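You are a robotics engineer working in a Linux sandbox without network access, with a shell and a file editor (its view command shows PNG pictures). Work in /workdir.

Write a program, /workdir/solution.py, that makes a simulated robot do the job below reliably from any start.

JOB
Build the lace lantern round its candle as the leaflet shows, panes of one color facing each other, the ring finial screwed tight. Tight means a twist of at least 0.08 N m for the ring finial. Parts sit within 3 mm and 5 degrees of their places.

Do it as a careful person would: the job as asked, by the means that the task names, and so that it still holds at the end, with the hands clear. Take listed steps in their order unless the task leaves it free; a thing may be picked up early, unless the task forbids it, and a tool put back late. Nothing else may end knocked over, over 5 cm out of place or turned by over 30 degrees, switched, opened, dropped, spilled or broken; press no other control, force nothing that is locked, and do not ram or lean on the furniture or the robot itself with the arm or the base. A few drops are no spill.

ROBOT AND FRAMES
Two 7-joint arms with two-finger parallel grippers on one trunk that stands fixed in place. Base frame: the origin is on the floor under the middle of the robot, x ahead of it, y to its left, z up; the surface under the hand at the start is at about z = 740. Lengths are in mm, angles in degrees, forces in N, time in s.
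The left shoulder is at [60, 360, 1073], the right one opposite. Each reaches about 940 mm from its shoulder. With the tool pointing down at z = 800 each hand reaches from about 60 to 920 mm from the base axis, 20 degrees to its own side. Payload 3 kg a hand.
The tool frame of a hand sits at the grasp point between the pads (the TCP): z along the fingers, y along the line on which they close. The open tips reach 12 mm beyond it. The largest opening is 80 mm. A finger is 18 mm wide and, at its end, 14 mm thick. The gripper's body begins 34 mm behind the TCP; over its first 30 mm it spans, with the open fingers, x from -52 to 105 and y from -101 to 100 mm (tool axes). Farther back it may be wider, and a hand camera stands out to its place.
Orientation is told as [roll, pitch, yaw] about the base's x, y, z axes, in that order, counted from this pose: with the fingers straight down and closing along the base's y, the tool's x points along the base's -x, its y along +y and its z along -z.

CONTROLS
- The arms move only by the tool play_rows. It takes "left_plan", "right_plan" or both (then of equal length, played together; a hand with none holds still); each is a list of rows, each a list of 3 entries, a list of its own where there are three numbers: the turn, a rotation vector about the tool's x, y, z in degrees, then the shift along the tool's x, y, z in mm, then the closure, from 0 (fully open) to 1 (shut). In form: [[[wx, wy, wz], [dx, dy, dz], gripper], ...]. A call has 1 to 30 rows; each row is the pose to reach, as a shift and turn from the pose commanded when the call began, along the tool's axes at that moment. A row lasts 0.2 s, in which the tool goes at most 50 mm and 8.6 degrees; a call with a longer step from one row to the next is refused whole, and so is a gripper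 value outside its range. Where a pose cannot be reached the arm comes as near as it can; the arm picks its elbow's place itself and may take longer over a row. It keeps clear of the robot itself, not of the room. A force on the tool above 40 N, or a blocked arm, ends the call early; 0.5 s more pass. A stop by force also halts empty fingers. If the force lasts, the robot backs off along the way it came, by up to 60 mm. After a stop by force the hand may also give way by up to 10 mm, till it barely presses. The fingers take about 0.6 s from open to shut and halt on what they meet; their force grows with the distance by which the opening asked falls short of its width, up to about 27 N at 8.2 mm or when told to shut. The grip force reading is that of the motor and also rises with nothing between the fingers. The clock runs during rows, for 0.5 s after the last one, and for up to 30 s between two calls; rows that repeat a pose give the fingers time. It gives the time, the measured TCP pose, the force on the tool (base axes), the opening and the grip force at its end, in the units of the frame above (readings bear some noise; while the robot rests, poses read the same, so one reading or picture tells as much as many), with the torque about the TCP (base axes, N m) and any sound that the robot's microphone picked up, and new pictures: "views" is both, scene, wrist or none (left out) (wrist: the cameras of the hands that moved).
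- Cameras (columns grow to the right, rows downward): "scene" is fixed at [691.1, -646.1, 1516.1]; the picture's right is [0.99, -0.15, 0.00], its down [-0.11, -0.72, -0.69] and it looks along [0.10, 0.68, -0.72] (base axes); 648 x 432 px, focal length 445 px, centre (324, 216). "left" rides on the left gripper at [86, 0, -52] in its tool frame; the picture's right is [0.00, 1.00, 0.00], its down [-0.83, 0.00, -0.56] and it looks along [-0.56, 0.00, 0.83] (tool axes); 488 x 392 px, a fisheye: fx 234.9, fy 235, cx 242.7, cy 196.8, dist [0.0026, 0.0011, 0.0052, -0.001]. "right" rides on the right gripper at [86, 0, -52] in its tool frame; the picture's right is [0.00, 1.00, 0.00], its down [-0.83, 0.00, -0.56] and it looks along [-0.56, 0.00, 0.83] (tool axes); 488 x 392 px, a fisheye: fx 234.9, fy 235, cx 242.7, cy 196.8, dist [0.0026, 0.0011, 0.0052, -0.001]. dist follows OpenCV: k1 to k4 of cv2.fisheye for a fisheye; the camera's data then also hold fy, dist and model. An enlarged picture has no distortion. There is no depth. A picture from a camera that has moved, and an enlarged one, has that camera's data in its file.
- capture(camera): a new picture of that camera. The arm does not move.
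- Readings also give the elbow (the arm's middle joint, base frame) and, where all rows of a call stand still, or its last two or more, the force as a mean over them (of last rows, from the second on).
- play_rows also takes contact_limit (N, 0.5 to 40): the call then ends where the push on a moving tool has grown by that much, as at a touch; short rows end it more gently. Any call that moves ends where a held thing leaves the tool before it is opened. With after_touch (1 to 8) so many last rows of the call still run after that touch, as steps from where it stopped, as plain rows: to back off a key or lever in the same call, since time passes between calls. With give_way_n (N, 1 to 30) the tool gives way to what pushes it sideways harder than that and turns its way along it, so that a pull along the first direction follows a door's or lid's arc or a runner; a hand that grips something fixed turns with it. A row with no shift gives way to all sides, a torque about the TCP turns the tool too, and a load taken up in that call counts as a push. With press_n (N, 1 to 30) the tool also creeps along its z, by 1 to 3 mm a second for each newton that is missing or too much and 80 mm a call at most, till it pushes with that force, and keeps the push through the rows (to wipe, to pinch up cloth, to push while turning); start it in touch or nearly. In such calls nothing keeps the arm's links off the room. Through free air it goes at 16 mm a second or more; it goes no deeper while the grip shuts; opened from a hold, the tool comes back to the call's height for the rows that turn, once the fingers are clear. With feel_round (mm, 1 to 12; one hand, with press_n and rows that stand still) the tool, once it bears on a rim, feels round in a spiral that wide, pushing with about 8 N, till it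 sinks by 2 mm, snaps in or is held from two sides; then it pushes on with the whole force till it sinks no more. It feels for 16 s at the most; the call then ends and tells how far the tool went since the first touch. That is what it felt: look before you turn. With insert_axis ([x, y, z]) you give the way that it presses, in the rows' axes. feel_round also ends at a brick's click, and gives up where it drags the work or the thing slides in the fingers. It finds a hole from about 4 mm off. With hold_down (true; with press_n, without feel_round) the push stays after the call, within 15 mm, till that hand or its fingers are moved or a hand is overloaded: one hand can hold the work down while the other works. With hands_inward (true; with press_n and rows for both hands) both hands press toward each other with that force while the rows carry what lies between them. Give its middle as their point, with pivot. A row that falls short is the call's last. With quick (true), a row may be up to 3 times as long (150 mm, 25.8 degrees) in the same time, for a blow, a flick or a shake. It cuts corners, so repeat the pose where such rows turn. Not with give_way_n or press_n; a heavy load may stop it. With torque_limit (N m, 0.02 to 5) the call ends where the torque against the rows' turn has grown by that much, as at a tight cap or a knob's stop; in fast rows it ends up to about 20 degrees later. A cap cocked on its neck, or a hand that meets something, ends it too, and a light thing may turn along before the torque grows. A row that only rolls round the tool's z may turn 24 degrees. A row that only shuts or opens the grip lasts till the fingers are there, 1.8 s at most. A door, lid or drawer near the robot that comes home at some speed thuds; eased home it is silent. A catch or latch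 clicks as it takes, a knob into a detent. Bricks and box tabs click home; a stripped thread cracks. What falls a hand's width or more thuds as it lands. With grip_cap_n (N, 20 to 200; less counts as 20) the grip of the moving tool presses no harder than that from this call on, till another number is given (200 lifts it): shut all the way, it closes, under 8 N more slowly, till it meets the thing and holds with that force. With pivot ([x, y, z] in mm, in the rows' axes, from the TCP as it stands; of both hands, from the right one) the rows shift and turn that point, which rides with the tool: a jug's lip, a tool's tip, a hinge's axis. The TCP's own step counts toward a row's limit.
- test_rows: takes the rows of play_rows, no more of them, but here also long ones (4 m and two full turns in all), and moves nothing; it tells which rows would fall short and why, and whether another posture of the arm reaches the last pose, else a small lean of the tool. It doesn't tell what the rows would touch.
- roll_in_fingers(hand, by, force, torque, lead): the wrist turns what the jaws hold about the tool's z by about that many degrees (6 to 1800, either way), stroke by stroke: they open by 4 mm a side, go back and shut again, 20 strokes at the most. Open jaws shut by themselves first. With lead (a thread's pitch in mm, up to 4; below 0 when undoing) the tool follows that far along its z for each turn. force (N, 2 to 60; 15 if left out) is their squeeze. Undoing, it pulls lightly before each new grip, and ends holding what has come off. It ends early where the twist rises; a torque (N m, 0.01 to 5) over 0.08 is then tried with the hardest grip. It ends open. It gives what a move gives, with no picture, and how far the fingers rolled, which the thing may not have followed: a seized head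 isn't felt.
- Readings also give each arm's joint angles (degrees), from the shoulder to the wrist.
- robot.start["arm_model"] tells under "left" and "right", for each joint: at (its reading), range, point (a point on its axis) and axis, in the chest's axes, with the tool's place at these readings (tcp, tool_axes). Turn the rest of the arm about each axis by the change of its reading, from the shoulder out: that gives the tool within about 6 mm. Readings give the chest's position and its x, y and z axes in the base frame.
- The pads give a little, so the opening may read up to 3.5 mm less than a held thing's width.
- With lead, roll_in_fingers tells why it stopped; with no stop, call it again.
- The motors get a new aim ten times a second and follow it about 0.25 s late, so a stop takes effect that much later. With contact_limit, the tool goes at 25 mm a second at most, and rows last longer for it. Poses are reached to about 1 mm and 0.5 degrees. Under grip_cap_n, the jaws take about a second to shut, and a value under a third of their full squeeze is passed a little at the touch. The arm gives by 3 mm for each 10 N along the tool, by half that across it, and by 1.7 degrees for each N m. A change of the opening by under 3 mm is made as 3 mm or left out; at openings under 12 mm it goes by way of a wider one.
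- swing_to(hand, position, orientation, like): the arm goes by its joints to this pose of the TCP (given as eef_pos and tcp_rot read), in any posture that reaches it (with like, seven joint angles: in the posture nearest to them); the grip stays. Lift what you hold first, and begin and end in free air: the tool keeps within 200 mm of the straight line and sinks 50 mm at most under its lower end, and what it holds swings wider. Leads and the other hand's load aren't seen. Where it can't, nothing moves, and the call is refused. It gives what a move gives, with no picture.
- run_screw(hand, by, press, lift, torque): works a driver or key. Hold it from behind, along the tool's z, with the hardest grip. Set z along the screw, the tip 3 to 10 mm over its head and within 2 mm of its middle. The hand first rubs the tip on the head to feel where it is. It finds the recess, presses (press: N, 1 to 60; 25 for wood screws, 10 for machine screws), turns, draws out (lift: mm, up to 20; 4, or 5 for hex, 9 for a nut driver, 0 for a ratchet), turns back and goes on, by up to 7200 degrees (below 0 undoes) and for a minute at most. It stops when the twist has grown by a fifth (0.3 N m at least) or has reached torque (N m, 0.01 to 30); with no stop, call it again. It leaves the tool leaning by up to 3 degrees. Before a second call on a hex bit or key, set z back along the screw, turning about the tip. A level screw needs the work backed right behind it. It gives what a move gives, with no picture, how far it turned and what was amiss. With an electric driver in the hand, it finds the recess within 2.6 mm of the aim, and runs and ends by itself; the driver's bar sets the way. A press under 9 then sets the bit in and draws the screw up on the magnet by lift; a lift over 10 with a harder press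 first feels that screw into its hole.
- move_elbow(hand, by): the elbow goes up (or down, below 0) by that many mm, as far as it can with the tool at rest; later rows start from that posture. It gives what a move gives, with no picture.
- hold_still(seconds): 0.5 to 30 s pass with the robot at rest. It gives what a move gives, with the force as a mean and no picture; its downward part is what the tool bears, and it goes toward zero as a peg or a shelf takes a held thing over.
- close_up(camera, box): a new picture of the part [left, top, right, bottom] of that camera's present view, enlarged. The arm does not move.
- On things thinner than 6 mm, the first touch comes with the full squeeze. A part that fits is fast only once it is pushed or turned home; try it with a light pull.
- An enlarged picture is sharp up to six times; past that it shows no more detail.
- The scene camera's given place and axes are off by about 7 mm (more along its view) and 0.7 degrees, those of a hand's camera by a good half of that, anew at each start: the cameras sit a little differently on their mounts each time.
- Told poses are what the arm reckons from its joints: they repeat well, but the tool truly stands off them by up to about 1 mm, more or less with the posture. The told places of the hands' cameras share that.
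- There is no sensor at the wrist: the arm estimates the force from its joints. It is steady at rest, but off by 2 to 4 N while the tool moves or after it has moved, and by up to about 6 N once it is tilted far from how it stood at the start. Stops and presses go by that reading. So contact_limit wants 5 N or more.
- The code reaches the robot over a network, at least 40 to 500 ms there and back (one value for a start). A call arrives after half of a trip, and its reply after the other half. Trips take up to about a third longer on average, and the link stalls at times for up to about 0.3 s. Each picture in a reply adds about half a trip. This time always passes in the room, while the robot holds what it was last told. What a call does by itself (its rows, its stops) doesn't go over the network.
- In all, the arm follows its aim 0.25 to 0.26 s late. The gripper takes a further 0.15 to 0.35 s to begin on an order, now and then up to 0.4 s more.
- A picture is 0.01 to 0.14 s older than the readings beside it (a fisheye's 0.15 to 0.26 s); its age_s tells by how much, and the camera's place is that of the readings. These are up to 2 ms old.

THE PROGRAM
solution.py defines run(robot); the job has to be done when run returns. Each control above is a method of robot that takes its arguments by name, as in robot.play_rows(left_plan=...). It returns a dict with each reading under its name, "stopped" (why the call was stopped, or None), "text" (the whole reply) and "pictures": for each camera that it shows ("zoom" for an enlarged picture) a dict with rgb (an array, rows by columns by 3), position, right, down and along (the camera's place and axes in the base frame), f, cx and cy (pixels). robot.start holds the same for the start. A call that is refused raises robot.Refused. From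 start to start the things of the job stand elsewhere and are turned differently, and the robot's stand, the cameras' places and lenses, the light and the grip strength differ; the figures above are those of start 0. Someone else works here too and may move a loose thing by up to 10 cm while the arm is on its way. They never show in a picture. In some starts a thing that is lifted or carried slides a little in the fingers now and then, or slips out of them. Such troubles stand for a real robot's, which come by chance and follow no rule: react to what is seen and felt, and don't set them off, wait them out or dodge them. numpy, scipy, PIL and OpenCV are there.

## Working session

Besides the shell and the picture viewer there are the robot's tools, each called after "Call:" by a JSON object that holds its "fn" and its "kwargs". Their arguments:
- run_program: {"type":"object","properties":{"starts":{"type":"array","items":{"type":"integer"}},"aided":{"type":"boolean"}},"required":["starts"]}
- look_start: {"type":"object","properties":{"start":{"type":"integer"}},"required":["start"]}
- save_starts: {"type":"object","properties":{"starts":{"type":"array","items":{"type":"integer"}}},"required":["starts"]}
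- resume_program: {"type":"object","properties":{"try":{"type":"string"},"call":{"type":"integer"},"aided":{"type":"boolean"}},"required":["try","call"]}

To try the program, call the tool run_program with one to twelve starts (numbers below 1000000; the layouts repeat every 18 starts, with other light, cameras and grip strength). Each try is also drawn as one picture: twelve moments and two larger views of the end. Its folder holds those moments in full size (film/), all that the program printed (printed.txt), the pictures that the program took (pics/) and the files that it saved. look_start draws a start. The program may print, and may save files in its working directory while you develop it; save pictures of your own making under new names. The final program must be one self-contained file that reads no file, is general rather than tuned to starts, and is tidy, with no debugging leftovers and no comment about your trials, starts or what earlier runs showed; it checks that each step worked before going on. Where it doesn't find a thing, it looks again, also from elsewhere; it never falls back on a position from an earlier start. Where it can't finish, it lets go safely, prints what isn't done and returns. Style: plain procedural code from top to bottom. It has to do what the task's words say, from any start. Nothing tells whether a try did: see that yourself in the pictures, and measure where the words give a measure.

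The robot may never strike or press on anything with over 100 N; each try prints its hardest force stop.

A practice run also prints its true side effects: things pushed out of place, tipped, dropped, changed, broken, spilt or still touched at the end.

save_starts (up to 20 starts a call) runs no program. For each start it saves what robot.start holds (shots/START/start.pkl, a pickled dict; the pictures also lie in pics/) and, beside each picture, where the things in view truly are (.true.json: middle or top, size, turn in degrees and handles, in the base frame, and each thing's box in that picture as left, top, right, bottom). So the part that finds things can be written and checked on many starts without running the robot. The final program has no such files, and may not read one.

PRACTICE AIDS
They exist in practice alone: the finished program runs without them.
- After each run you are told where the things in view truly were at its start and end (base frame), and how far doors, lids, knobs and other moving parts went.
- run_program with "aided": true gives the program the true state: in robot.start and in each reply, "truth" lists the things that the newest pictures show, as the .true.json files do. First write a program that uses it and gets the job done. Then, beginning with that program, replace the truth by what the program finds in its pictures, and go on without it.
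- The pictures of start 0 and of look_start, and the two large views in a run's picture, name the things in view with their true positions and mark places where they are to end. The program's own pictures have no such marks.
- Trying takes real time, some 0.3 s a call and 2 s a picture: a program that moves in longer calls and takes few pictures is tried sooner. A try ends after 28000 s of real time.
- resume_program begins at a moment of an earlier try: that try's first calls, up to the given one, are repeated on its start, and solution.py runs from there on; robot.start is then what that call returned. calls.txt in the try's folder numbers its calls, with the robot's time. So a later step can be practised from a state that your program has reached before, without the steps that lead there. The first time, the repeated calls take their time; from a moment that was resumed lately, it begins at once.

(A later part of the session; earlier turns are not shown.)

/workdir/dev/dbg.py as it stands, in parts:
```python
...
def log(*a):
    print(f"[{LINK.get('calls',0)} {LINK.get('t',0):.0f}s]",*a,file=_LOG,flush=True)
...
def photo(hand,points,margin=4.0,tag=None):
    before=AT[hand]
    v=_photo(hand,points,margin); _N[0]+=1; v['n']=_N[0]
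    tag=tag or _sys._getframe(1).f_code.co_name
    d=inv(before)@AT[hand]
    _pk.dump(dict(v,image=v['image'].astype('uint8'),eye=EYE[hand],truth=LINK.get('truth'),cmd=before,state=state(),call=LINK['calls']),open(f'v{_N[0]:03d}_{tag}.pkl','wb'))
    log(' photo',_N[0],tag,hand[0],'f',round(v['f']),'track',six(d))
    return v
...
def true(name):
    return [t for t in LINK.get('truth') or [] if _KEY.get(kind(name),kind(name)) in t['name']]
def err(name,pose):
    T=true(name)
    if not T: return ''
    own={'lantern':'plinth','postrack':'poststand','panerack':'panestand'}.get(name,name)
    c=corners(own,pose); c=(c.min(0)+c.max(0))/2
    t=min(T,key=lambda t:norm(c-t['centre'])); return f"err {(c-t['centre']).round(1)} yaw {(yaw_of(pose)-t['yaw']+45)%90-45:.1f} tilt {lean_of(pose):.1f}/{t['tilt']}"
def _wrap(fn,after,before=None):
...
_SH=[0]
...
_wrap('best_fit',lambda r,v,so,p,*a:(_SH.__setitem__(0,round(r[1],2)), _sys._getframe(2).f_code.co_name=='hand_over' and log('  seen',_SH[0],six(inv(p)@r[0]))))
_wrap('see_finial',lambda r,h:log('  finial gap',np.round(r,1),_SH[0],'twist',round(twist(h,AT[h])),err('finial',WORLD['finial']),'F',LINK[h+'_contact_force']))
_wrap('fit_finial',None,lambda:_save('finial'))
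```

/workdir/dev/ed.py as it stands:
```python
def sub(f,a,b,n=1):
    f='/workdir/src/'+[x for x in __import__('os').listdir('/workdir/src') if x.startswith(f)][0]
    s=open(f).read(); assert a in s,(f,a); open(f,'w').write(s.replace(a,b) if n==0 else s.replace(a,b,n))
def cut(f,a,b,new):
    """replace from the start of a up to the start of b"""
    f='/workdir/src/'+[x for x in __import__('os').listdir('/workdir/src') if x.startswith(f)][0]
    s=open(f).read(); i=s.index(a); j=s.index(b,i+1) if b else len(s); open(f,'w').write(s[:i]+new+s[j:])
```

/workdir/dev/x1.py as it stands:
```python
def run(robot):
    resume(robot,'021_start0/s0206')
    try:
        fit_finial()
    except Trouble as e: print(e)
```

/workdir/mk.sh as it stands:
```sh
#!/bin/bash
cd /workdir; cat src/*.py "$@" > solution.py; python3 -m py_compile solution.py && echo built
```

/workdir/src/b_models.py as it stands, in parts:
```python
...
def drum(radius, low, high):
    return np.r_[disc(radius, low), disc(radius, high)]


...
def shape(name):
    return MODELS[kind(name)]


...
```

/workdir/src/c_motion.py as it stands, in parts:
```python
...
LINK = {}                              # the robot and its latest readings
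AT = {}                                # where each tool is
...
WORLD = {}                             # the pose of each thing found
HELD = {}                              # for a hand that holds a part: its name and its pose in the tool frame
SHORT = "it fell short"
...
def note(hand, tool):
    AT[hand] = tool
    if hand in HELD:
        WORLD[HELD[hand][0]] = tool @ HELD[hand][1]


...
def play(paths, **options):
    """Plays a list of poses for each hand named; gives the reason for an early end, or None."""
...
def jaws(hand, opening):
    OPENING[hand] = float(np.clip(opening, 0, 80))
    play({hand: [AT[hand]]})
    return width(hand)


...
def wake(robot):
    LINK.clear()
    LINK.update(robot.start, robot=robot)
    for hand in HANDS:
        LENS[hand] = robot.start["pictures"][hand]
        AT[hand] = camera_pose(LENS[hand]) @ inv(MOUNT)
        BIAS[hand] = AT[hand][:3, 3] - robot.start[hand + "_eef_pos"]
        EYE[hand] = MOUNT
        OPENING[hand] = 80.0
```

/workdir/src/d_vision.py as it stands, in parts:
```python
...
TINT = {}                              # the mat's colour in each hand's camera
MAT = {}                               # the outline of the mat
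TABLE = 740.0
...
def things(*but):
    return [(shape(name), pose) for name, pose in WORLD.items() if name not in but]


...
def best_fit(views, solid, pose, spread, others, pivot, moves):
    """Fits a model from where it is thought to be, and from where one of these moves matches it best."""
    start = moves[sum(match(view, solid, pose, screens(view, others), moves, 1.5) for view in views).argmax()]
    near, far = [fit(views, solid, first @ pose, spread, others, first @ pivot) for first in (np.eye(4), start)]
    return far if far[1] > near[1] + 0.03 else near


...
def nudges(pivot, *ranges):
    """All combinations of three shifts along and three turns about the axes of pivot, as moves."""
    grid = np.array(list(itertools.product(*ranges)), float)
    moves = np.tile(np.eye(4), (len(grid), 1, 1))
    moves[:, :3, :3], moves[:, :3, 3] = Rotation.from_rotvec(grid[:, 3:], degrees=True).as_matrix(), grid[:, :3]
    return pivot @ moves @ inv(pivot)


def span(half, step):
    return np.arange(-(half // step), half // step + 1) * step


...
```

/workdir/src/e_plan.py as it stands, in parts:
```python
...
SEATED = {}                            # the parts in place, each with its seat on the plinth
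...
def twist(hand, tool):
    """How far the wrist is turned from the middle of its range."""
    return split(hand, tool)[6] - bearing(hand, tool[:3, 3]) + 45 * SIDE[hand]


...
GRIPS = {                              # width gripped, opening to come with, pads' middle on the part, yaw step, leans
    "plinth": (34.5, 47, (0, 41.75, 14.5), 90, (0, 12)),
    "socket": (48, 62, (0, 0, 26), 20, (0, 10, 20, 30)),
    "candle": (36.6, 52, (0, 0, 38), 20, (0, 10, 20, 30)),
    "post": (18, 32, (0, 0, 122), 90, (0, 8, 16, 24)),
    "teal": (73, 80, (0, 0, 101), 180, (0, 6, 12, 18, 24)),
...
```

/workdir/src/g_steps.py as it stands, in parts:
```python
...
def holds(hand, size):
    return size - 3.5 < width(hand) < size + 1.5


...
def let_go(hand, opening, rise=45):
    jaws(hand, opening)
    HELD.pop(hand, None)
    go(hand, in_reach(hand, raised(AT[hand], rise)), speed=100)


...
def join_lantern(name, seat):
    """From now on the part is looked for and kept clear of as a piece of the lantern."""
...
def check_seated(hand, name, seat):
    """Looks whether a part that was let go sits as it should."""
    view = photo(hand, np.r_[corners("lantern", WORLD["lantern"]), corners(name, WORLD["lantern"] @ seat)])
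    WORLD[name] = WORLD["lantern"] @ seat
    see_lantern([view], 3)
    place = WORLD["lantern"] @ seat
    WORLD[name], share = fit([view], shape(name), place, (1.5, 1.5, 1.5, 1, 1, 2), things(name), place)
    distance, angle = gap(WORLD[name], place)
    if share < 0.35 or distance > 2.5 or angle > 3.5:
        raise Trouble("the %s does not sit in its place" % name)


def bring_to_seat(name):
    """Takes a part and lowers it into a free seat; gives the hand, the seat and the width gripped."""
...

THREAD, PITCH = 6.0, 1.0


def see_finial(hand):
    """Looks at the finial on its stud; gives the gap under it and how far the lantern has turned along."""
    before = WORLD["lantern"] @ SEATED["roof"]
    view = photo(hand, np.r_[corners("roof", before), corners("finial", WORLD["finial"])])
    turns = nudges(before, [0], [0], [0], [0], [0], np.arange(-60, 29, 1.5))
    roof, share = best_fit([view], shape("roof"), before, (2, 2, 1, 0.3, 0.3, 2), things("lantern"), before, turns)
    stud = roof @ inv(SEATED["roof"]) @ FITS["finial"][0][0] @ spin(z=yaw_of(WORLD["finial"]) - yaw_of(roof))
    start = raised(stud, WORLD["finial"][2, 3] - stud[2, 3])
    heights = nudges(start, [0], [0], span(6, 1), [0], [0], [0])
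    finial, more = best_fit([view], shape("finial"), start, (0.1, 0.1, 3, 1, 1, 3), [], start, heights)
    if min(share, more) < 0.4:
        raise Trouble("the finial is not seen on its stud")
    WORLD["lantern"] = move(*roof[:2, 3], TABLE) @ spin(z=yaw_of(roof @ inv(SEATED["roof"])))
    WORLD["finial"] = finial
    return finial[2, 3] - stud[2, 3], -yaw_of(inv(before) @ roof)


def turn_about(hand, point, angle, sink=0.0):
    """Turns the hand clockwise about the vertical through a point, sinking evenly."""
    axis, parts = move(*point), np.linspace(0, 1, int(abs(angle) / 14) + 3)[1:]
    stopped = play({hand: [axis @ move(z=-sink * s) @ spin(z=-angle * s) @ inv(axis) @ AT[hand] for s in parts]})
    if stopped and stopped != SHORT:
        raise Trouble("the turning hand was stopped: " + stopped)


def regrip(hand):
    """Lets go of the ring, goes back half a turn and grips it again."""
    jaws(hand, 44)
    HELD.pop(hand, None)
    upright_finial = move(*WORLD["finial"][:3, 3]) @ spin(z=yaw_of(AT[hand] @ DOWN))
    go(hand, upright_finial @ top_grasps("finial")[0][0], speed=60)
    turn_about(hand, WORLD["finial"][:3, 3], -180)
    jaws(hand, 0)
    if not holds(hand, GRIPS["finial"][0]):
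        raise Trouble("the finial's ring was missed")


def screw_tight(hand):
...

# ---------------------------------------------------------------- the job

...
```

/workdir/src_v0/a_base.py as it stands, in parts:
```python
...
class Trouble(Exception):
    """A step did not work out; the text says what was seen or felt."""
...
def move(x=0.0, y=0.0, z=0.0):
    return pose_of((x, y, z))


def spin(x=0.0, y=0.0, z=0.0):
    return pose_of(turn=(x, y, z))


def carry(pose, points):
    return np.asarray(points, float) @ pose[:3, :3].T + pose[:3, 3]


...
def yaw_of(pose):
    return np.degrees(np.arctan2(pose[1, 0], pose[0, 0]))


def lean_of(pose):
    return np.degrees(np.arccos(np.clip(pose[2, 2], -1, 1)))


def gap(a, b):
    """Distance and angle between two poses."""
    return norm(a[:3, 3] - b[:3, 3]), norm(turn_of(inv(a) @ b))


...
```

```bash
cd /workdir/dev; cat > /tmp/e.py <<'EOF'
from ed import *
cut('g_',"THREAD, PITCH = 6.0, 1.0","# ---------------------------------------------------------------- the job",'''THREAD, PITCH = 6.0, 1.0
PLAY = 4.5                             # how far the roof turns before the plinth follows


def see_turned(hand):
    """Looks at the lantern under the hand; gives how far it has turned clockwise since it was last seen."""
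    before = WORLD["lantern"]
    view = photo(hand, carry(before, drum(70, 90, 190)))
    moves = nudges(before, span(4, 2), span(4, 2), [0], [0], [0], np.arange(-70, 19, 2))
    pose, share = best_fit([view], shape("lantern"), before, (3, 3, 1, 0.3, 0.3, 2), things("lantern"), before, moves)
    if share < 0.3:
        raise Trouble("the lantern can't be made out under the hand")
    WORLD["lantern"] = move(*pose[:2, 3], TABLE) @ spin(z=yaw_of(pose))
    return -yaw_of(inv(before) @ pose)


def turn_about(hand, axis, angle, sink=0.0):
    """Turns the hand clockwise about an upright axis, sinking evenly."""
    parts = np.linspace(0, 1, int(abs(angle) / 16) + 3)[1:]
    path = [axis @ move(z=-sink * s) @ spin(z=-angle * s) @ inv(axis) @ AT[hand] for s in parts]
    stopped = play({hand: path})
    if stopped and stopped != SHORT:
        raise Trouble("the turning hand was stopped: " + stopped)
    note(hand, path[-1])


def regrip(hand, axis):
    """Lets go of the ring, goes back half a turn and grips it again."""
    jaws(hand, 48)
    turn_about(hand, axis, -180)
    jaws(hand, 0)
    if not holds(hand, GRIPS["finial"][0]):
        raise Trouble("the finial's ring was missed")


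def screw_tight(hand, seat):
    """Screws the finial down till it drags the whole lantern round on the mat, which takes about 0.2 N m."""
    axis, turned, dragged = move(*WORLD["finial"][:3, 3]), 0.0, 0.0
    while dragged < PLAY + 8:
        if turned > 360 * (THREAD / PITCH + 3):
            raise Trouble("the finial does not get tight")
        if twist(hand, AT[hand]) < -85:
            regrip(hand, axis)
        angle = min(max(360 * (THREAD / PITCH - 0.6) - turned, 30), twist(hand, AT[hand]) + 100)
        turn_about(hand, axis, angle, PITCH * angle / 360)
        turned += angle
        dragged += see_turned(hand)
    turn_about(hand, axis, -PLAY)
    return seat @ spin(z=yaw_of(inv(WORLD["lantern"] @ seat) @ WORLD["finial"]) + PLAY)


def fit_finial():
    hand, seat, _ = bring_to_seat("finial")
    seat = screw_tight(hand, seat)
    let_go(hand, 44, 30)
    check_seated(hand, "finial", seat)
    join_lantern("finial", seat)


''')
s=open('dbg.py').read()
s=s.replace("""_wrap('see_finial',lambda r,h:log('  finial gap',np.round(r,1),_SH[0],'twist',round(twist(h,AT[h])),err('finial',WORLD['finial']),'F',LINK[h+'_contact_force']))""",
"""_wrap('see_turned',lambda r,h:log('  turned',np.round(r,1),_SH[0],'twist',round(twist(h,AT[h])),[(t['centre'],t['yaw'],t['tilt']) for n in ('finial','roof','plinth') for t in true(n)],'F',LINK[h+'_contact_force']))""")
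open('dbg.py','w').write(s)
EOF
python3 /tmp/e.py; cd ..; ./mk.sh dev/dbg.py dev/x1.py
```

```text
built
Traceback (most recent call last):
  File "/tmp/e.py", line 1, in <module>
    from ed import *
ModuleNotFoundError: No module named 'ed'
```

Call:
{"fn": "resume_program", "kwargs": {"try": "021_start0", "call": 321, "aided": true}}

```text
start 0: the program ran to its end; ended at 611 s after 67 calls; force stops 0; side effects: ln finial is still touched; picture: runs/026_start0/film.png
truly, at the start (base frame, mm): lantern plinth middle [769.0, -31.0, 750.0], turned -68.0 degrees; candle socket middle [878.0, -217.0, 755.0], turned -27.0 degrees; votive candle middle [789.0, 136.0, 764.0], turned 160.0 degrees; grooved post middle [796.0, 253.0, 814.0], turned -89.0 degrees; grooved post middle [744.0, 252.0, 814.0], turned -89.0 degrees; grooved post middle [692.0, 251.0, 814.0], turned -89.0 degrees; grooved post middle [640.0, 250.0, 814.0], turned -89.0 degrees; pink lace pane middle [765.0, -337.0, 799.0], turned -104.0 degrees; teal lace pane middle [715.0, -325.0, 799.0], turned -104.0 degrees; teal lace pane middle [816.0, -349.0, 799.0], turned -104.0 degrees; pink lace pane middle [866.0, -362.0, 799.0], turned -104.0 degrees; crown frame middle [639.0, 104.0, 749.0], turned -74.0 degrees; lantern roof middle [686.0, -206.0, 770.0], turned -82.0 degrees; ring finial middle [607.0, -38.0, 747.0], turned -113.0 degrees; post stand middle [718.0, 252.0, 751.0], turned 1.0 degrees; pane stand middle [793.0, -344.0, 750.0], turned -14.0 degrees
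truly, at the end (base frame, mm): lantern plinth middle [656.0, -51.0, 750.0], turned -84.0 degrees; grooved post middle [704.0, -90.0, 814.0], turned -174.0 degrees; grooved post middle [696.0, -6.0, 814.0], turned -174.0 degrees; grooved post middle [612.0, -14.0, 814.0], turned -175.0 degrees; grooved post middle [620.0, -98.0, 814.0], turned -175.0 degrees; pink lace pane middle [700.0, -47.0, 815.0], turned 95.0 degrees; teal lace pane middle [654.0, -10.0, 815.0], turned -174.0 degrees; teal lace pane middle [662.0, -94.0, 815.0], turned -174.0 degrees; pink lace pane middle [616.0, -56.0, 814.0], turned 96.0 degrees; crown frame middle [660.0, -52.0, 879.0], turned 5.0 degrees; lantern roof middle [660.0, -52.0, 910.0], turned 4.0 degrees; ring finial middle [661.0, -52.0, 958.0], turned 175.0 degrees; post stand middle [718.0, 251.0, 751.0], turned 1.0 degrees; pane stand middle [793.0, -344.0, 750.0], turned -14.0 degrees; lace lantern leaflet middle [1060.0, -33.0, 873.0], turned -80.0 degrees
the finial is not seen on its stud
```

```bash
cd /workdir/dev; PYTHONPATH=/workdir/dev python3 /tmp/e.py; cd ..; ./mk.sh dev/dbg.py dev/x1.py; grep -c see_turned solution.py
```

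```text
built
3
```

Call:
{"fn": "resume_program", "kwargs": {"try": "021_start0", "call": 321, "aided": true}}

```text
start 0: the program ran to its end; ended at 733 s after 142 calls; force stops 0; side effects: none; picture: runs/027_start0/film.png
truly, at the start (base frame, mm): lantern plinth middle [769.0, -31.0, 750.0], turned -68.0 degrees; candle socket middle [878.0, -217.0, 755.0], turned -27.0 degrees; votive candle middle [789.0, 136.0, 764.0], turned 160.0 degrees; grooved post middle [796.0, 253.0, 814.0], turned -89.0 degrees; grooved post middle [744.0, 252.0, 814.0], turned -89.0 degrees; grooved post middle [692.0, 251.0, 814.0], turned -89.0 degrees; grooved post middle [640.0, 250.0, 814.0], turned -89.0 degrees; pink lace pane middle [765.0, -337.0, 799.0], turned -104.0 degrees; teal lace pane middle [715.0, -325.0, 799.0], turned -104.0 degrees; teal lace pane middle [816.0, -349.0, 799.0], turned -104.0 degrees; pink lace pane middle [866.0, -362.0, 799.0], turned -104.0 degrees; crown frame middle [639.0, 104.0, 749.0], turned -74.0 degrees; lantern roof middle [686.0, -206.0, 770.0], turned -82.0 degrees; ring finial middle [607.0, -38.0, 747.0], turned -113.0 degrees; post stand middle [718.0, 252.0, 751.0], turned 1.0 degrees; pane stand middle [793.0, -344.0, 750.0], turned -14.0 degrees
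truly, at the end (base frame, mm): lantern plinth middle [655.0, -51.0, 750.0], turned -96.0 degrees; grooved post middle [692.0, -98.0, 814.0], turned 173.0 degrees; grooved post middle [702.0, -14.0, 814.0], turned 173.0 degrees; grooved post middle [618.0, -5.0, 814.0], turned 173.0 degrees; grooved post middle [609.0, -88.0, 814.0], turned 173.0 degrees; teal lace pane middle [660.0, -9.0, 814.0], turned 173.0 degrees; teal lace pane middle [650.0, -93.0, 814.0], turned 173.0 degrees; pink lace pane middle [614.0, -46.0, 814.0], turned 83.0 degrees; crown frame middle [655.0, -51.0, 879.0], turned -7.0 degrees; lantern roof middle [656.0, -51.0, 909.0], turned -6.0 degrees; ring finial middle [656.0, -51.0, 953.0], turned 95.0 degrees; post stand middle [718.0, 251.0, 751.0], turned 1.0 degrees; pane stand middle [793.0, -344.0, 750.0], turned -14.0 degrees; lace lantern leaflet middle [1060.0, -33.0, 873.0], turned -80.0 degrees
```

```bash
cd /workdir; grep -v -e photo -e jaws runs/027_start0/log.txt | tail -32
```

```text
[26 566s]   seat 0.92 [ 0.2 -0.   0.1 -0.  -0.   0.1] part off [-0.   0.3 14.5 -0.1 -0.1 -0.4]
[29 570s]   feel left 2.1 F [-1.2, 2.2, 3.9]
[32 572s]   held finial 0.96 change [-0.1 -0.   0.2 -0.  -0.2  0.3] err [ 0.3  0.4 -2.1] yaw -0.8 tilt 0.1/4
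[32 572s]   lantern 0.87 [656.12 -50.91 738.24] 6.2 err [ 0.1  0.1 -1.8] yaw 0.2 tilt 0.0/0
[32 572s]   seat 0.95 [ 0.5 -0.1  0.3 -0.   0.   0.1] part off [-1.3  0.1 31.6 -0.1  0.1 -0.2]
[34 574s]   held finial 1.0 change [-0.1  0.1 -0.1  0.1  0.5 -0.1] err [ 0.1  0.5 -1. ] yaw -0.7 tilt 0.4/4
[34 574s]   lantern 0.91 [656.09 -50.93 738.55] 6.3 err [ 0.1  0.1 -1.4] yaw 0.3 tilt 0.0/0
[34 574s]   seat 0.87 [ 0.1  0.   0.1 -0.   0.   0.1] part off [ 0.5 -0.2 14.6 -0.  -0.4 -0.1]
[37 578s]   feel left 1.7 F [-0.9, 1.5, 1.9]
[38 579s]   feel left 1.7 F [-0.9, 1.5, 2.0]
[40 581s]   turned 0.9 0.79 twist -100 [([655.0, -51.0, 959.0], 1.0, 0), ([655.0, -51.0, 910.0], 5.0, 0), ([656.0, -51.0, 750.0], -84.0, 0)] F [1.0, 1.0, 3.2]
[47 593s]   turned 0.8 0.56 twist -100 [([655.0, -51.0, 958.0], -180.0, 0), ([655.0, -51.0, 910.0], 4.0, 0), ([656.0, -51.0, 750.0], -84.0, 0)] F [0.3, 0.4, 0.5]
[54 605s]   turned 0.1 0.7 twist -100 [([655.0, -51.0, 958.0], 1.0, 0), ([655.0, -51.0, 910.0], 4.0, 0), ([656.0, -51.0, 750.0], -84.0, 0)] F [0.0, 1.6, 0.2]
[61 616s]   turned -0.3 0.71 twist -100 [([656.0, -51.0, 957.0], -180.0, 0), ([656.0, -51.0, 910.0], 4.0, 0), ([656.0, -51.0, 750.0], -84.0, 0)] F [0.1, 2.0, -0.1]
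[68 628s]   turned 0.5 0.72 twist -100 [([656.0, -50.0, 957.0], 0.0, 0), ([656.0, -50.0, 910.0], 3.0, 0), ([656.0, -51.0, 750.0], -84.0, 0)] F [0.1, 2.0, -0.7]
[75 639s]   turned 0.0 0.7 twist -100 [([656.0, -51.0, 956.0], -180.0, 0), ([656.0, -51.0, 910.0], 3.0, 0), ([656.0, -51.0, 750.0], -84.0, 0)] F [-1.0, 0.2, -0.3]
[82 651s]   turned 0.2 0.68 twist -100 [([657.0, -51.0, 956.0], 0.0, 0), ([657.0, -51.0, 910.0], 3.0, 0), ([656.0, -51.0, 750.0], -84.0, 0)] F [0.1, 1.3, -0.9]
[89 663s]   turned -0.4 0.63 twist -100 [([656.0, -50.0, 955.0], -180.0, 0), ([656.0, -50.0, 910.0], 4.0, 0), ([656.0, -51.0, 750.0], -84.0, 0)] F [-0.2, -0.1, 0.5]
[96 675s]   turned -0.1 0.72 twist -100 [([655.0, -50.0, 955.0], 0.0, 0), ([655.0, -50.0, 910.0], 4.0, 0), ([656.0, -51.0, 750.0], -84.0, 0)] F [0.3, 1.2, 1.2]
[103 686s]   turned 0.6 0.68 twist -100 [([656.0, -51.0, 954.0], -180.0, 0), ([656.0, -51.0, 910.0], 3.0, 0), ([656.0, -51.0, 750.0], -84.0, 0)] F [-0.4, 1.2, 0.0]
[110 697s]   turned -0.4 0.65 twist -100 [([655.0, -50.0, 954.0], 1.0, 0), ([655.0, -50.0, 910.0], 4.0, 0), ([656.0, -51.0, 750.0], -84.0, 0)] F [0.5, 0.8, 1.4]
[116 707s]   turned 0.3 0.73 twist 43 [([656.0, -51.0, 953.0], -37.0, 0), ([656.0, -51.0, 910.0], 4.0, 0), ([656.0, -51.0, 750.0], -84.0, 0)] F [-1.1, 1.1, -0.8]
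[118 708s]   turned -0.4 0.69 twist 13 [([656.0, -50.0, 953.0], -67.0, 0), ([656.0, -50.0, 910.0], 4.0, 0), ([656.0, -51.0, 750.0], -84.0, 0)] F [-0.5, 0.4, -1.1]
[120 710s]   turned -0.4 0.65 twist -17 [([656.0, -50.0, 953.0], -97.0, 0), ([656.0, -50.0, 910.0], 4.0, 0), ([656.0, -51.0, 750.0], -84.0, 0)] F [-0.1, 1.3, -0.7]
[122 712s]   turned 1.4 0.71 twist -47 [([656.0, -50.0, 953.0], -127.0, 0), ([656.0, -50.0, 910.0], 3.0, 0), ([656.0, -51.0, 750.0], -84.0, 0)] F [1.3, 1.8, 0.6]
[124 714s]   turned -0.6 0.64 twist -77 [([656.0, -51.0, 953.0], -157.0, 0), ([656.0, -51.0, 910.0], 4.0, 0), ([656.0, -51.0, 750.0], -84.0, 0)] F [-1.4, 0.3, -2.0]
[126 716s]   turned -0.0 0.67 twist -100 [([656.0, -50.0, 953.0], -180.0, 0), ([656.0, -50.0, 910.0], 3.0, 0), ([656.0, -51.0, 750.0], -84.0, 0)] F [1.2, 0.9, -1.0]
[132 725s]   turned 0.2 0.69 twist 50 [([656.0, -52.0, 953.0], 151.0, 0), ([656.0, -52.0, 910.0], 3.0, 0), ([656.0, -51.0, 750.0], -84.0, 0)] F [-0.8, 1.4, -1.2]
[134 727s]   turned 1.2 0.68 twist 20 [([655.0, -51.0, 953.0], 121.0, 0), ([655.0, -51.0, 910.0], 2.0, 0), ([656.0, -51.0, 750.0], -84.0, 0)] F [-0.9, 0.5, 0.0]
[136 728s]   turned 10.9 0.69 twist -10 [([655.0, -51.0, 953.0], 91.0, 0), ([655.0, -51.0, 910.0], -10.0, 0), ([655.0, -51.0, 750.0], -96.0, 0)] F [0.5, 1.1, -1.7]
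[140 733s]   lantern 0.83 [655.8  -51.46 738.85] -6.1 err [ 0.8 -0.5 -1.2] yaw -0.1 tilt 0.0/0
[140 733s]   seated 0.87 [-0.2  0.1 -0.1  0.4 -0.1 -3.2] err [-0.2 -0.7 -2.5] yaw 2.6 tilt 0.4/0
```

```bash
cd /workdir/dev; cat > /tmp/e.py <<'EOF'
from ed import *
sub('g_','''    turn_about(hand, axis, -PLAY)
    return seat @ spin(z=yaw_of(inv(WORLD["lantern"] @ seat) @ WORLD["finial"]) + PLAY)
''','''    turn_about(hand, axis, 10, 0.8)
    see_turned(hand)
    turn_about(hand, axis, -PLAY, -0.8)
    return seat @ spin(z=yaw_of(inv(WORLD["lantern"] @ seat) @ WORLD["finial"]) - PLAY)
''')
sub('g_','''    distance, angle = gap(WORLD[name], place)
    if share < 0.35 or distance > 2.5 or angle > 3.5:''','''    distance, angle = gap(WORLD[name], place)
    if name in ("socket", "candle", "finial"):
        angle = lean_of(inv(place) @ WORLD[name])
    if share < 0.35 or distance > 2.5 or angle > 3.5:''')
sub('c_','''    LINK.clear()
''','''    for record in (LINK, WORLD, HELD, SEATED, TINT, MAT):
        record.clear()
''')
EOF
PYTHONPATH=. python3 /tmp/e.py; cd ..; ./mk.sh dev/dbg.py
```

```text
built
```

Call:
{"fn": "run_program", "kwargs": {"starts": [1,2,5,11,13,14], "aided": true}}

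```text
start 1: the program ran to its end; ended at 61 s after 19 calls; force stops 0; side effects: none; picture: runs/028_start1/film.png
truly, at the start (base frame, mm): lantern plinth middle [782.0, -78.0, 750.0], turned -79.0 degrees; candle socket middle [847.0, -219.0, 755.0], turned -72.0 degrees; votive candle middle [900.0, 195.0, 764.0], turned 59.0 degrees; grooved post middle [705.0, 131.0, 814.0], turned -111.0 degrees; grooved post middle [656.0, 149.0, 814.0], turned -111.0 degrees; grooved post middle [608.0, 168.0, 814.0], turned -111.0 degrees; grooved post middle [559.0, 187.0, 814.0], turned -111.0 degrees; pink lace pane middle [743.0, -420.0, 799.0], turned -77.0 degrees; teal lace pane middle [692.0, -431.0, 799.0], turned -77.0 degrees; teal lace pane middle [794.0, -408.0, 799.0], turned -77.0 degrees; pink lace pane middle [844.0, -396.0, 799.0], turned -77.0 degrees; crown frame middle [639.0, 34.0, 749.0], turned -74.0 degrees; lantern roof middle [692.0, -282.0, 770.0], turned -83.0 degrees; ring finial middle [812.0, 114.0, 747.0], turned -16.0 degrees; post stand middle [632.0, 159.0, 751.0], turned -21.0 degrees; pane stand middle [771.0, -413.0, 750.0], turned 13.0 degrees
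truly, at the end (base frame, mm): lantern plinth middle [782.0, -78.0, 750.0], turned -79.0 degrees; candle socket middle [847.0, -219.0, 755.0], turned -72.0 degrees; votive candle middle [900.0, 195.0, 764.0], turned 59.0 degrees; grooved post middle [705.0, 131.0, 814.0], turned -111.0 degrees; grooved post middle [656.0, 149.0, 814.0], turned -111.0 degrees; grooved post middle [608.0, 168.0, 814.0], turned -111.0 degrees; grooved post middle [559.0, 187.0, 814.0], turned -111.0 degrees; pink lace pane middle [743.0, -420.0, 799.0], turned -77.0 degrees; teal lace pane middle [692.0, -431.0, 799.0], turned -77.0 degrees; teal lace pane middle [794.0, -408.0, 799.0], turned -77.0 degrees; pink lace pane middle [844.0, -396.0, 799.0], turned -77.0 degrees; crown frame middle [639.0, 34.0, 749.0], turned -74.0 degrees; lantern roof middle [692.0, -282.0, 770.0], turned -83.0 degrees; ring finial middle [812.0, 114.0, 747.0], turned -16.0 degrees; post stand middle [632.0, 159.0, 751.0], turned -21.0 degrees; lace lantern leaflet middle [1029.0, -73.0, 873.0], turned -71.0 degrees
Not done: the left hand was stopped on its way: it fell short

start 2: the program ran to its end; ended at 56 s after 19 calls; force stops 0; side effects: none; picture: runs/028_start2/film.png
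truly, at the start (base frame, mm): lantern plinth middle [791.0, -119.0, 750.0], turned -111.0 degrees; candle socket middle [879.0, -254.0, 755.0], turned -59.0 degrees; votive candle middle [810.0, 133.0, 764.0], turned -31.0 degrees; grooved post middle [775.0, 226.0, 814.0], turned -84.0 degrees; grooved post middle [723.0, 220.0, 814.0], turned -84.0 degrees; grooved post middle [672.0, 215.0, 814.0], turned -84.0 degrees; grooved post middle [620.0, 209.0, 814.0], turned -84.0 degrees; pink lace pane middle [759.0, -415.0, 799.0], turned -85.0 degrees; teal lace pane middle [707.0, -420.0, 799.0], turned -85.0 degrees; teal lace pane middle [810.0, -410.0, 799.0], turned -85.0 degrees; pink lace pane middle [862.0, -406.0, 799.0], turned -85.0 degrees; crown frame middle [639.0, 34.0, 749.0], turned -74.0 degrees; lantern roof middle [686.0, -275.0, 770.0], turned -86.0 degrees; ring finial middle [603.0, -126.0, 747.0], turned -114.0 degrees; post stand middle [697.0, 218.0, 751.0], turned 6.0 degrees; pane stand middle [787.0, -413.0, 750.0], turned 5.0 degrees
truly, at the end (base frame, mm): lantern plinth middle [791.0, -119.0, 750.0], turned -111.0 degrees; candle socket middle [879.0, -254.0, 755.0], turned -59.0 degrees; votive candle middle [810.0, 133.0, 764.0], turned -31.0 degrees; grooved post middle [775.0, 226.0, 814.0], turned -84.0 degrees; grooved post middle [723.0, 220.0, 814.0], turned -84.0 degrees; grooved post middle [672.0, 215.0, 814.0], turned -84.0 degrees; grooved post middle [620.0, 209.0, 814.0], turned -84.0 degrees; pink lace pane middle [759.0, -415.0, 799.0], turned -85.0 degrees; teal lace pane middle [707.0, -420.0, 799.0], turned -85.0 degrees; teal lace pane middle [810.0, -410.0, 799.0], turned -85.0 degrees; pink lace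 pane middle [862.0, -406.0, 799.0], turned -85.0 degrees; crown frame middle [639.0, 34.0, 749.0], turned -74.0 degrees; lantern roof middle [686.0, -275.0, 770.0], turned -86.0 degrees; ring finial middle [603.0, -126.0, 747.0], turned -114.0 degrees; lace lantern leaflet middle [1017.0, -59.0, 873.0], turned -66.0 degrees; post stand middle [697.0, 218.0, 751.0], turned 6.0 degrees
Not done: the left hand was stopped on its way: it fell short

start 5: the program ran to its end; ended at 858 s after 468 calls; force stops 0; side effects: none; picture: runs/028_start5/film.png
truly, at the start (base frame, mm): lantern plinth middle [780.0, 19.0, 750.0], turned -44.0 degrees; candle socket middle [922.0, -137.0, 755.0], turned 11.0 degrees; votive candle middle [786.0, 236.0, 764.0], turned -64.0 degrees; grooved post middle [749.0, 353.0, 814.0], turned -84.0 degrees; grooved post middle [697.0, 348.0, 814.0], turned -84.0 degrees; grooved post middle [645.0, 342.0, 814.0], turned -84.0 degrees; grooved post middle [593.0, 337.0, 814.0], turned -84.0 degrees; pink lace pane middle [811.0, -268.0, 799.0], turned -111.0 degrees; teal lace pane middle [762.0, -249.0, 799.0], turned -111.0 degrees; teal lace pane middle [859.0, -287.0, 799.0], turned -111.0 degrees; pink lace pane middle [908.0, -305.0, 799.0], turned -111.0 degrees; crown frame middle [647.0, 168.0, 749.0], turned -96.0 degrees; lantern roof middle [701.0, -84.0, 770.0], turned -46.0 degrees; ring finial middle [611.0, -30.0, 747.0], turned -93.0 degrees; post stand middle [671.0, 345.0, 751.0], turned 6.0 degrees; pane stand middle [837.0, -278.0, 750.0], turned -21.0 degrees
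truly, at the end (base frame, mm): lantern plinth middle [698.0, 13.0, 750.0], turned 152.0 degrees; candle socket middle [698.0, 12.0, 761.0], turned 68.0 degrees; votive candle middle [698.0, 13.0, 774.0], turned 93.0 degrees; grooved post middle [715.0, -44.0, 814.0], turned 151.0 degrees; grooved post middle [641.0, -4.0, 814.0], turned -29.0 degrees; grooved post middle [755.0, 30.0, 814.0], turned 151.0 degrees; grooved post middle [681.0, 69.0, 814.0], turned 151.0 degrees; pink lace pane middle [735.0, -8.0, 814.0], turned -118.0 degrees; teal lace pane middle [719.0, 50.0, 814.0], turned 152.0 degrees; teal lace pane middle [678.0, -25.0, 814.0], turned 152.0 degrees; pink lace pane middle [661.0, 33.0, 814.0], turned -118.0 degrees; crown frame middle [698.0, 13.0, 879.0], turned -119.0 degrees; lantern roof middle [698.0, 13.0, 909.0], turned -120.0 degrees; ring finial middle [698.0, 13.0, 953.0], turned 61.0 degrees; purple satin spool middle [535.0, 614.0, 774.0], turned 11.0 degrees; post stand middle [671.0, 346.0, 751.0], turned 6.0 degrees

start 11: the program ran to its end; ended at 56 s after 19 calls; force stops 0; side effects: none; picture: runs/028_start11/film.png
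truly, at the start (base frame, mm): lantern plinth middle [781.0, -76.0, 750.0], turned -99.0 degrees; candle socket middle [877.0, -278.0, 755.0], turned -97.0 degrees; votive candle middle [931.0, 212.0, 764.0], turned -78.0 degrees; grooved post middle [768.0, 141.0, 814.0], turned -98.0 degrees; grooved post middle [716.0, 148.0, 814.0], turned -98.0 degrees; grooved post middle [665.0, 154.0, 814.0], turned -98.0 degrees; grooved post middle [613.0, 161.0, 814.0], turned -98.0 degrees; pink lace pane middle [761.0, -413.0, 799.0], turned -93.0 degrees; teal lace pane middle [709.0, -411.0, 799.0], turned -93.0 degrees; teal lace pane middle [813.0, -415.0, 799.0], turned -93.0 degrees; pink lace pane middle [865.0, -418.0, 799.0], turned -93.0 degrees; crown frame middle [639.0, 34.0, 749.0], turned -74.0 degrees; lantern roof middle [656.0, -276.0, 770.0], turned 179.0 degrees; ring finial middle [605.0, -138.0, 747.0], turned -5.0 degrees; post stand middle [690.0, 151.0, 751.0], turned -8.0 degrees; purple satin spool middle [535.0, 473.0, 774.0], turned 11.0 degrees
truly, at the end (base frame, mm): lantern plinth middle [781.0, -76.0, 750.0], turned -99.0 degrees; candle socket middle [877.0, -278.0, 755.0], turned -97.0 degrees; votive candle middle [931.0, 212.0, 764.0], turned -78.0 degrees; grooved post middle [768.0, 141.0, 814.0], turned -98.0 degrees; grooved post middle [716.0, 148.0, 814.0], turned -98.0 degrees; grooved post middle [665.0, 154.0, 814.0], turned -98.0 degrees; grooved post middle [613.0, 161.0, 814.0], turned -98.0 degrees; pink lace pane middle [761.0, -413.0, 799.0], turned -93.0 degrees; teal lace pane middle [709.0, -411.0, 799.0], turned -93.0 degrees; teal lace pane middle [813.0, -415.0, 799.0], turned -93.0 degrees; pink lace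 pane middle [865.0, -418.0, 799.0], turned -93.0 degrees; crown frame middle [639.0, 34.0, 749.0], turned -74.0 degrees; lantern roof middle [656.0, -276.0, 770.0], turned 179.0 degrees; ring finial middle [605.0, -138.0, 747.0], turned -5.0 degrees; post stand middle [690.0, 151.0, 751.0], turned -8.0 degrees; lace lantern leaflet middle [1049.0, -69.0, 873.0], turned -77.0 degrees
Not done: the left hand was stopped on its way: it fell short

start 13: the program ran to its end; ended at 166 s after 72 calls; force stops 0; side effects: ln cup is still touched; ln pane1 is still touched; ln cup does not stay where it was left; picture: runs/028_start13/film.png
truly, at the start (base frame, mm): lantern plinth middle [742.0, 91.0, 750.0], turned -103.0 degrees; candle socket middle [886.0, -106.0, 755.0], turned 14.0 degrees; votive candle middle [568.0, 38.0, 764.0], turned -126.0 degrees; grooved post middle [722.0, 376.0, 814.0], turned -77.0 degrees; grooved post middle [672.0, 364.0, 814.0], turned -77.0 degrees; grooved post middle [621.0, 352.0, 814.0], turned -77.0 degrees; grooved post middle [571.0, 339.0, 814.0], turned -77.0 degrees; pink lace pane middle [751.0, -220.0, 799.0], turned -92.0 degrees; teal lace pane middle [699.0, -219.0, 799.0], turned -92.0 degrees; teal lace pane middle [803.0, -222.0, 799.0], turned -92.0 degrees; pink lace pane middle [855.0, -223.0, 799.0], turned -92.0 degrees; crown frame middle [603.0, 210.0, 749.0], turned -74.0 degrees; lantern roof middle [654.0, -88.0, 770.0], turned -88.0 degrees; ring finial middle [831.0, -34.0, 747.0], turned 100.0 degrees; post stand middle [647.0, 358.0, 751.0], turned 13.0 degrees; purple satin spool middle [499.0, 650.0, 774.0], turned 11.0 degrees
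truly, at the end (base frame, mm): lantern plinth middle [663.0, 44.0, 750.0], turned 0.0 degrees; candle socket middle [865.0, -56.0, 770.0], turned 55.0 degrees; votive candle middle [568.0, 38.0, 764.0], turned -126.0 degrees; grooved post middle [722.0, 376.0, 814.0], turned -77.0 degrees; grooved post middle [672.0, 364.0, 814.0], turned -77.0 degrees; grooved post middle [621.0, 352.0, 814.0], turned -77.0 degrees; grooved post middle [571.0, 339.0, 814.0], turned -77.0 degrees; pink lace pane middle [750.0, -223.0, 799.0], turned -91.0 degrees; teal lace pane middle [702.0, -225.0, 799.0], turned -91.0 degrees; teal lace pane middle [802.0, -224.0, 799.0], turned -91.0 degrees; pink lace pane middle [854.0, -225.0, 799.0], turned -91.0 degrees; crown frame middle [603.0, 210.0, 749.0], turned -74.0 degrees; lantern roof middle [654.0, -88.0, 770.0], turned -88.0 degrees; ring finial middle [763.0, -63.0, 747.0], turned -140.0 degrees; pane stand middle [779.0, -224.0, 750.0], turned -1.0 degrees; lace lantern leaflet middle [994.0, 134.0, 873.0], turned -75.0 degrees
Not done: the right hand was stopped on its way: stopped in row 2 (right hand): the arm was blocked (forearm on something outside); the commanded pose is now the measured one

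start 14: the program ran to its end; ended at 57 s after 19 calls; force stops 0; side effects: none; picture: runs/028_start14/film.png
truly, at the start (base frame, mm): lantern plinth middle [749.0, -198.0, 750.0], turned -51.0 degrees; candle socket middle [937.0, -360.0, 755.0], turned -4.0 degrees; votive candle middle [730.0, 214.0, 764.0], turned 135.0 degrees; grooved post middle [742.0, 93.0, 814.0], turned -83.0 degrees; grooved post middle [690.0, 87.0, 814.0], turned -83.0 degrees; grooved post middle [639.0, 81.0, 814.0], turned -83.0 degrees; grooved post middle [587.0, 74.0, 814.0], turned -83.0 degrees; pink lace pane middle [741.0, -491.0, 799.0], turned -79.0 degrees; teal lace pane middle [690.0, -501.0, 799.0], turned -79.0 degrees; teal lace pane middle [792.0, -481.0, 799.0], turned -79.0 degrees; pink lace pane middle [843.0, -471.0, 799.0], turned -79.0 degrees; crown frame middle [640.0, -44.0, 749.0], turned -74.0 degrees; lantern roof middle [692.0, -353.0, 770.0], turned -83.0 degrees; ring finial middle [881.0, -265.0, 747.0], turned 97.0 degrees; green satin spool middle [514.0, 508.0, 774.0], turned 11.0 degrees; red satin spool middle [525.0, 455.0, 774.0], turned -169.0 degrees
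truly, at the end (base frame, mm): lantern plinth middle [749.0, -198.0, 750.0], turned -51.0 degrees; candle socket middle [937.0, -360.0, 755.0], turned -4.0 degrees; votive candle middle [730.0, 214.0, 764.0], turned 135.0 degrees; grooved post middle [742.0, 93.0, 814.0], turned -83.0 degrees; grooved post middle [690.0, 87.0, 814.0], turned -83.0 degrees; grooved post middle [639.0, 81.0, 814.0], turned -83.0 degrees; grooved post middle [587.0, 74.0, 814.0], turned -83.0 degrees; pink lace pane middle [741.0, -491.0, 799.0], turned -79.0 degrees; teal lace pane middle [690.0, -501.0, 799.0], turned -79.0 degrees; teal lace pane middle [792.0, -481.0, 799.0], turned -79.0 degrees; pink lace pane middle [843.0, -471.0, 799.0], turned -79.0 degrees; crown frame middle [640.0, -44.0, 749.0], turned -74.0 degrees; lantern roof middle [692.0, -353.0, 770.0], turned -83.0 degrees; ring finial middle [881.0, -265.0, 747.0], turned 97.0 degrees; post stand middle [665.0, 84.0, 751.0], turned 7.0 degrees; pane stand middle [769.0, -486.0, 750.0], turned 11.0 degrees
Not done: the left hand was stopped on its way: it fell short
```

```bash
cd /workdir; for d in runs/028*; do echo "## $d"; grep -e ===== -e TROUBLE -e STOP -e '== ' $d/log.txt | cut -c1-200 | tail -8; done
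```

```text
## runs/028_start1
[19 61s]   TROUBLE in go the left hand was stopped on its way: it fell short
[19 61s]   TROUBLE in build the left hand was stopped on its way: it fell short
## runs/028_start11
[19 56s]   TROUBLE in go the left hand was stopped on its way: it fell short
[19 56s]   TROUBLE in build the left hand was stopped on its way: it fell short
## runs/028_start13
[44 98s] == park finial
[60 132s] ===== socket real 238
[60 132s] == park socket
[72 166s]   STOP play_rows stopped in row 2 (right hand): the arm was blocked (forearm on something outside); the commanded pose is now the measured one [] [[0.3, -1.7, 2.5], [1.3, 2.2, -0.4]]
[72 166s]   TROUBLE in go the right hand was stopped on its way: stopped in row 2 (right hand): the arm was blocked (forearm on something outside); the commanded pose is now the measured one
[72 166s]   TROUBLE in park the right hand was stopped on its way: stopped in row 2 (right hand): the arm was blocked (forearm on something outside); the commanded pose is now the measured one
[72 166s]   TROUBLE in fit_part the right hand was stopped on its way: stopped in row 2 (right hand): the arm was blocked (forearm on something outside); the commanded pose is now the measured one
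[72 166s]   TROUBLE in build the right hand was stopped on its way: stopped in row 2 (right hand): the arm was blocked (forearm on something outside); the commanded pose is now the measured one
## runs/028_start14
[19 57s]   TROUBLE in go the left hand was stopped on its way: it fell short
[19 57s]   TROUBLE in build the left hand was stopped on its way: it fell short
## runs/028_start2
[19 56s]   TROUBLE in go the left hand was stopped on its way: it fell short
[19 56s]   TROUBLE in build the left hand was stopped on its way: it fell short
## runs/028_start5
[250 488s] ===== teal 1 real 695
[269 522s] ===== pink 1 real 746
[288 557s] ===== frame real 797
[308 594s] ===== roof real 841
[327 624s] ===== finial real 876
[336 643s] == hand over right
[347 666s] ===== handed real 915
[468 858s] ===== end real 1215
```

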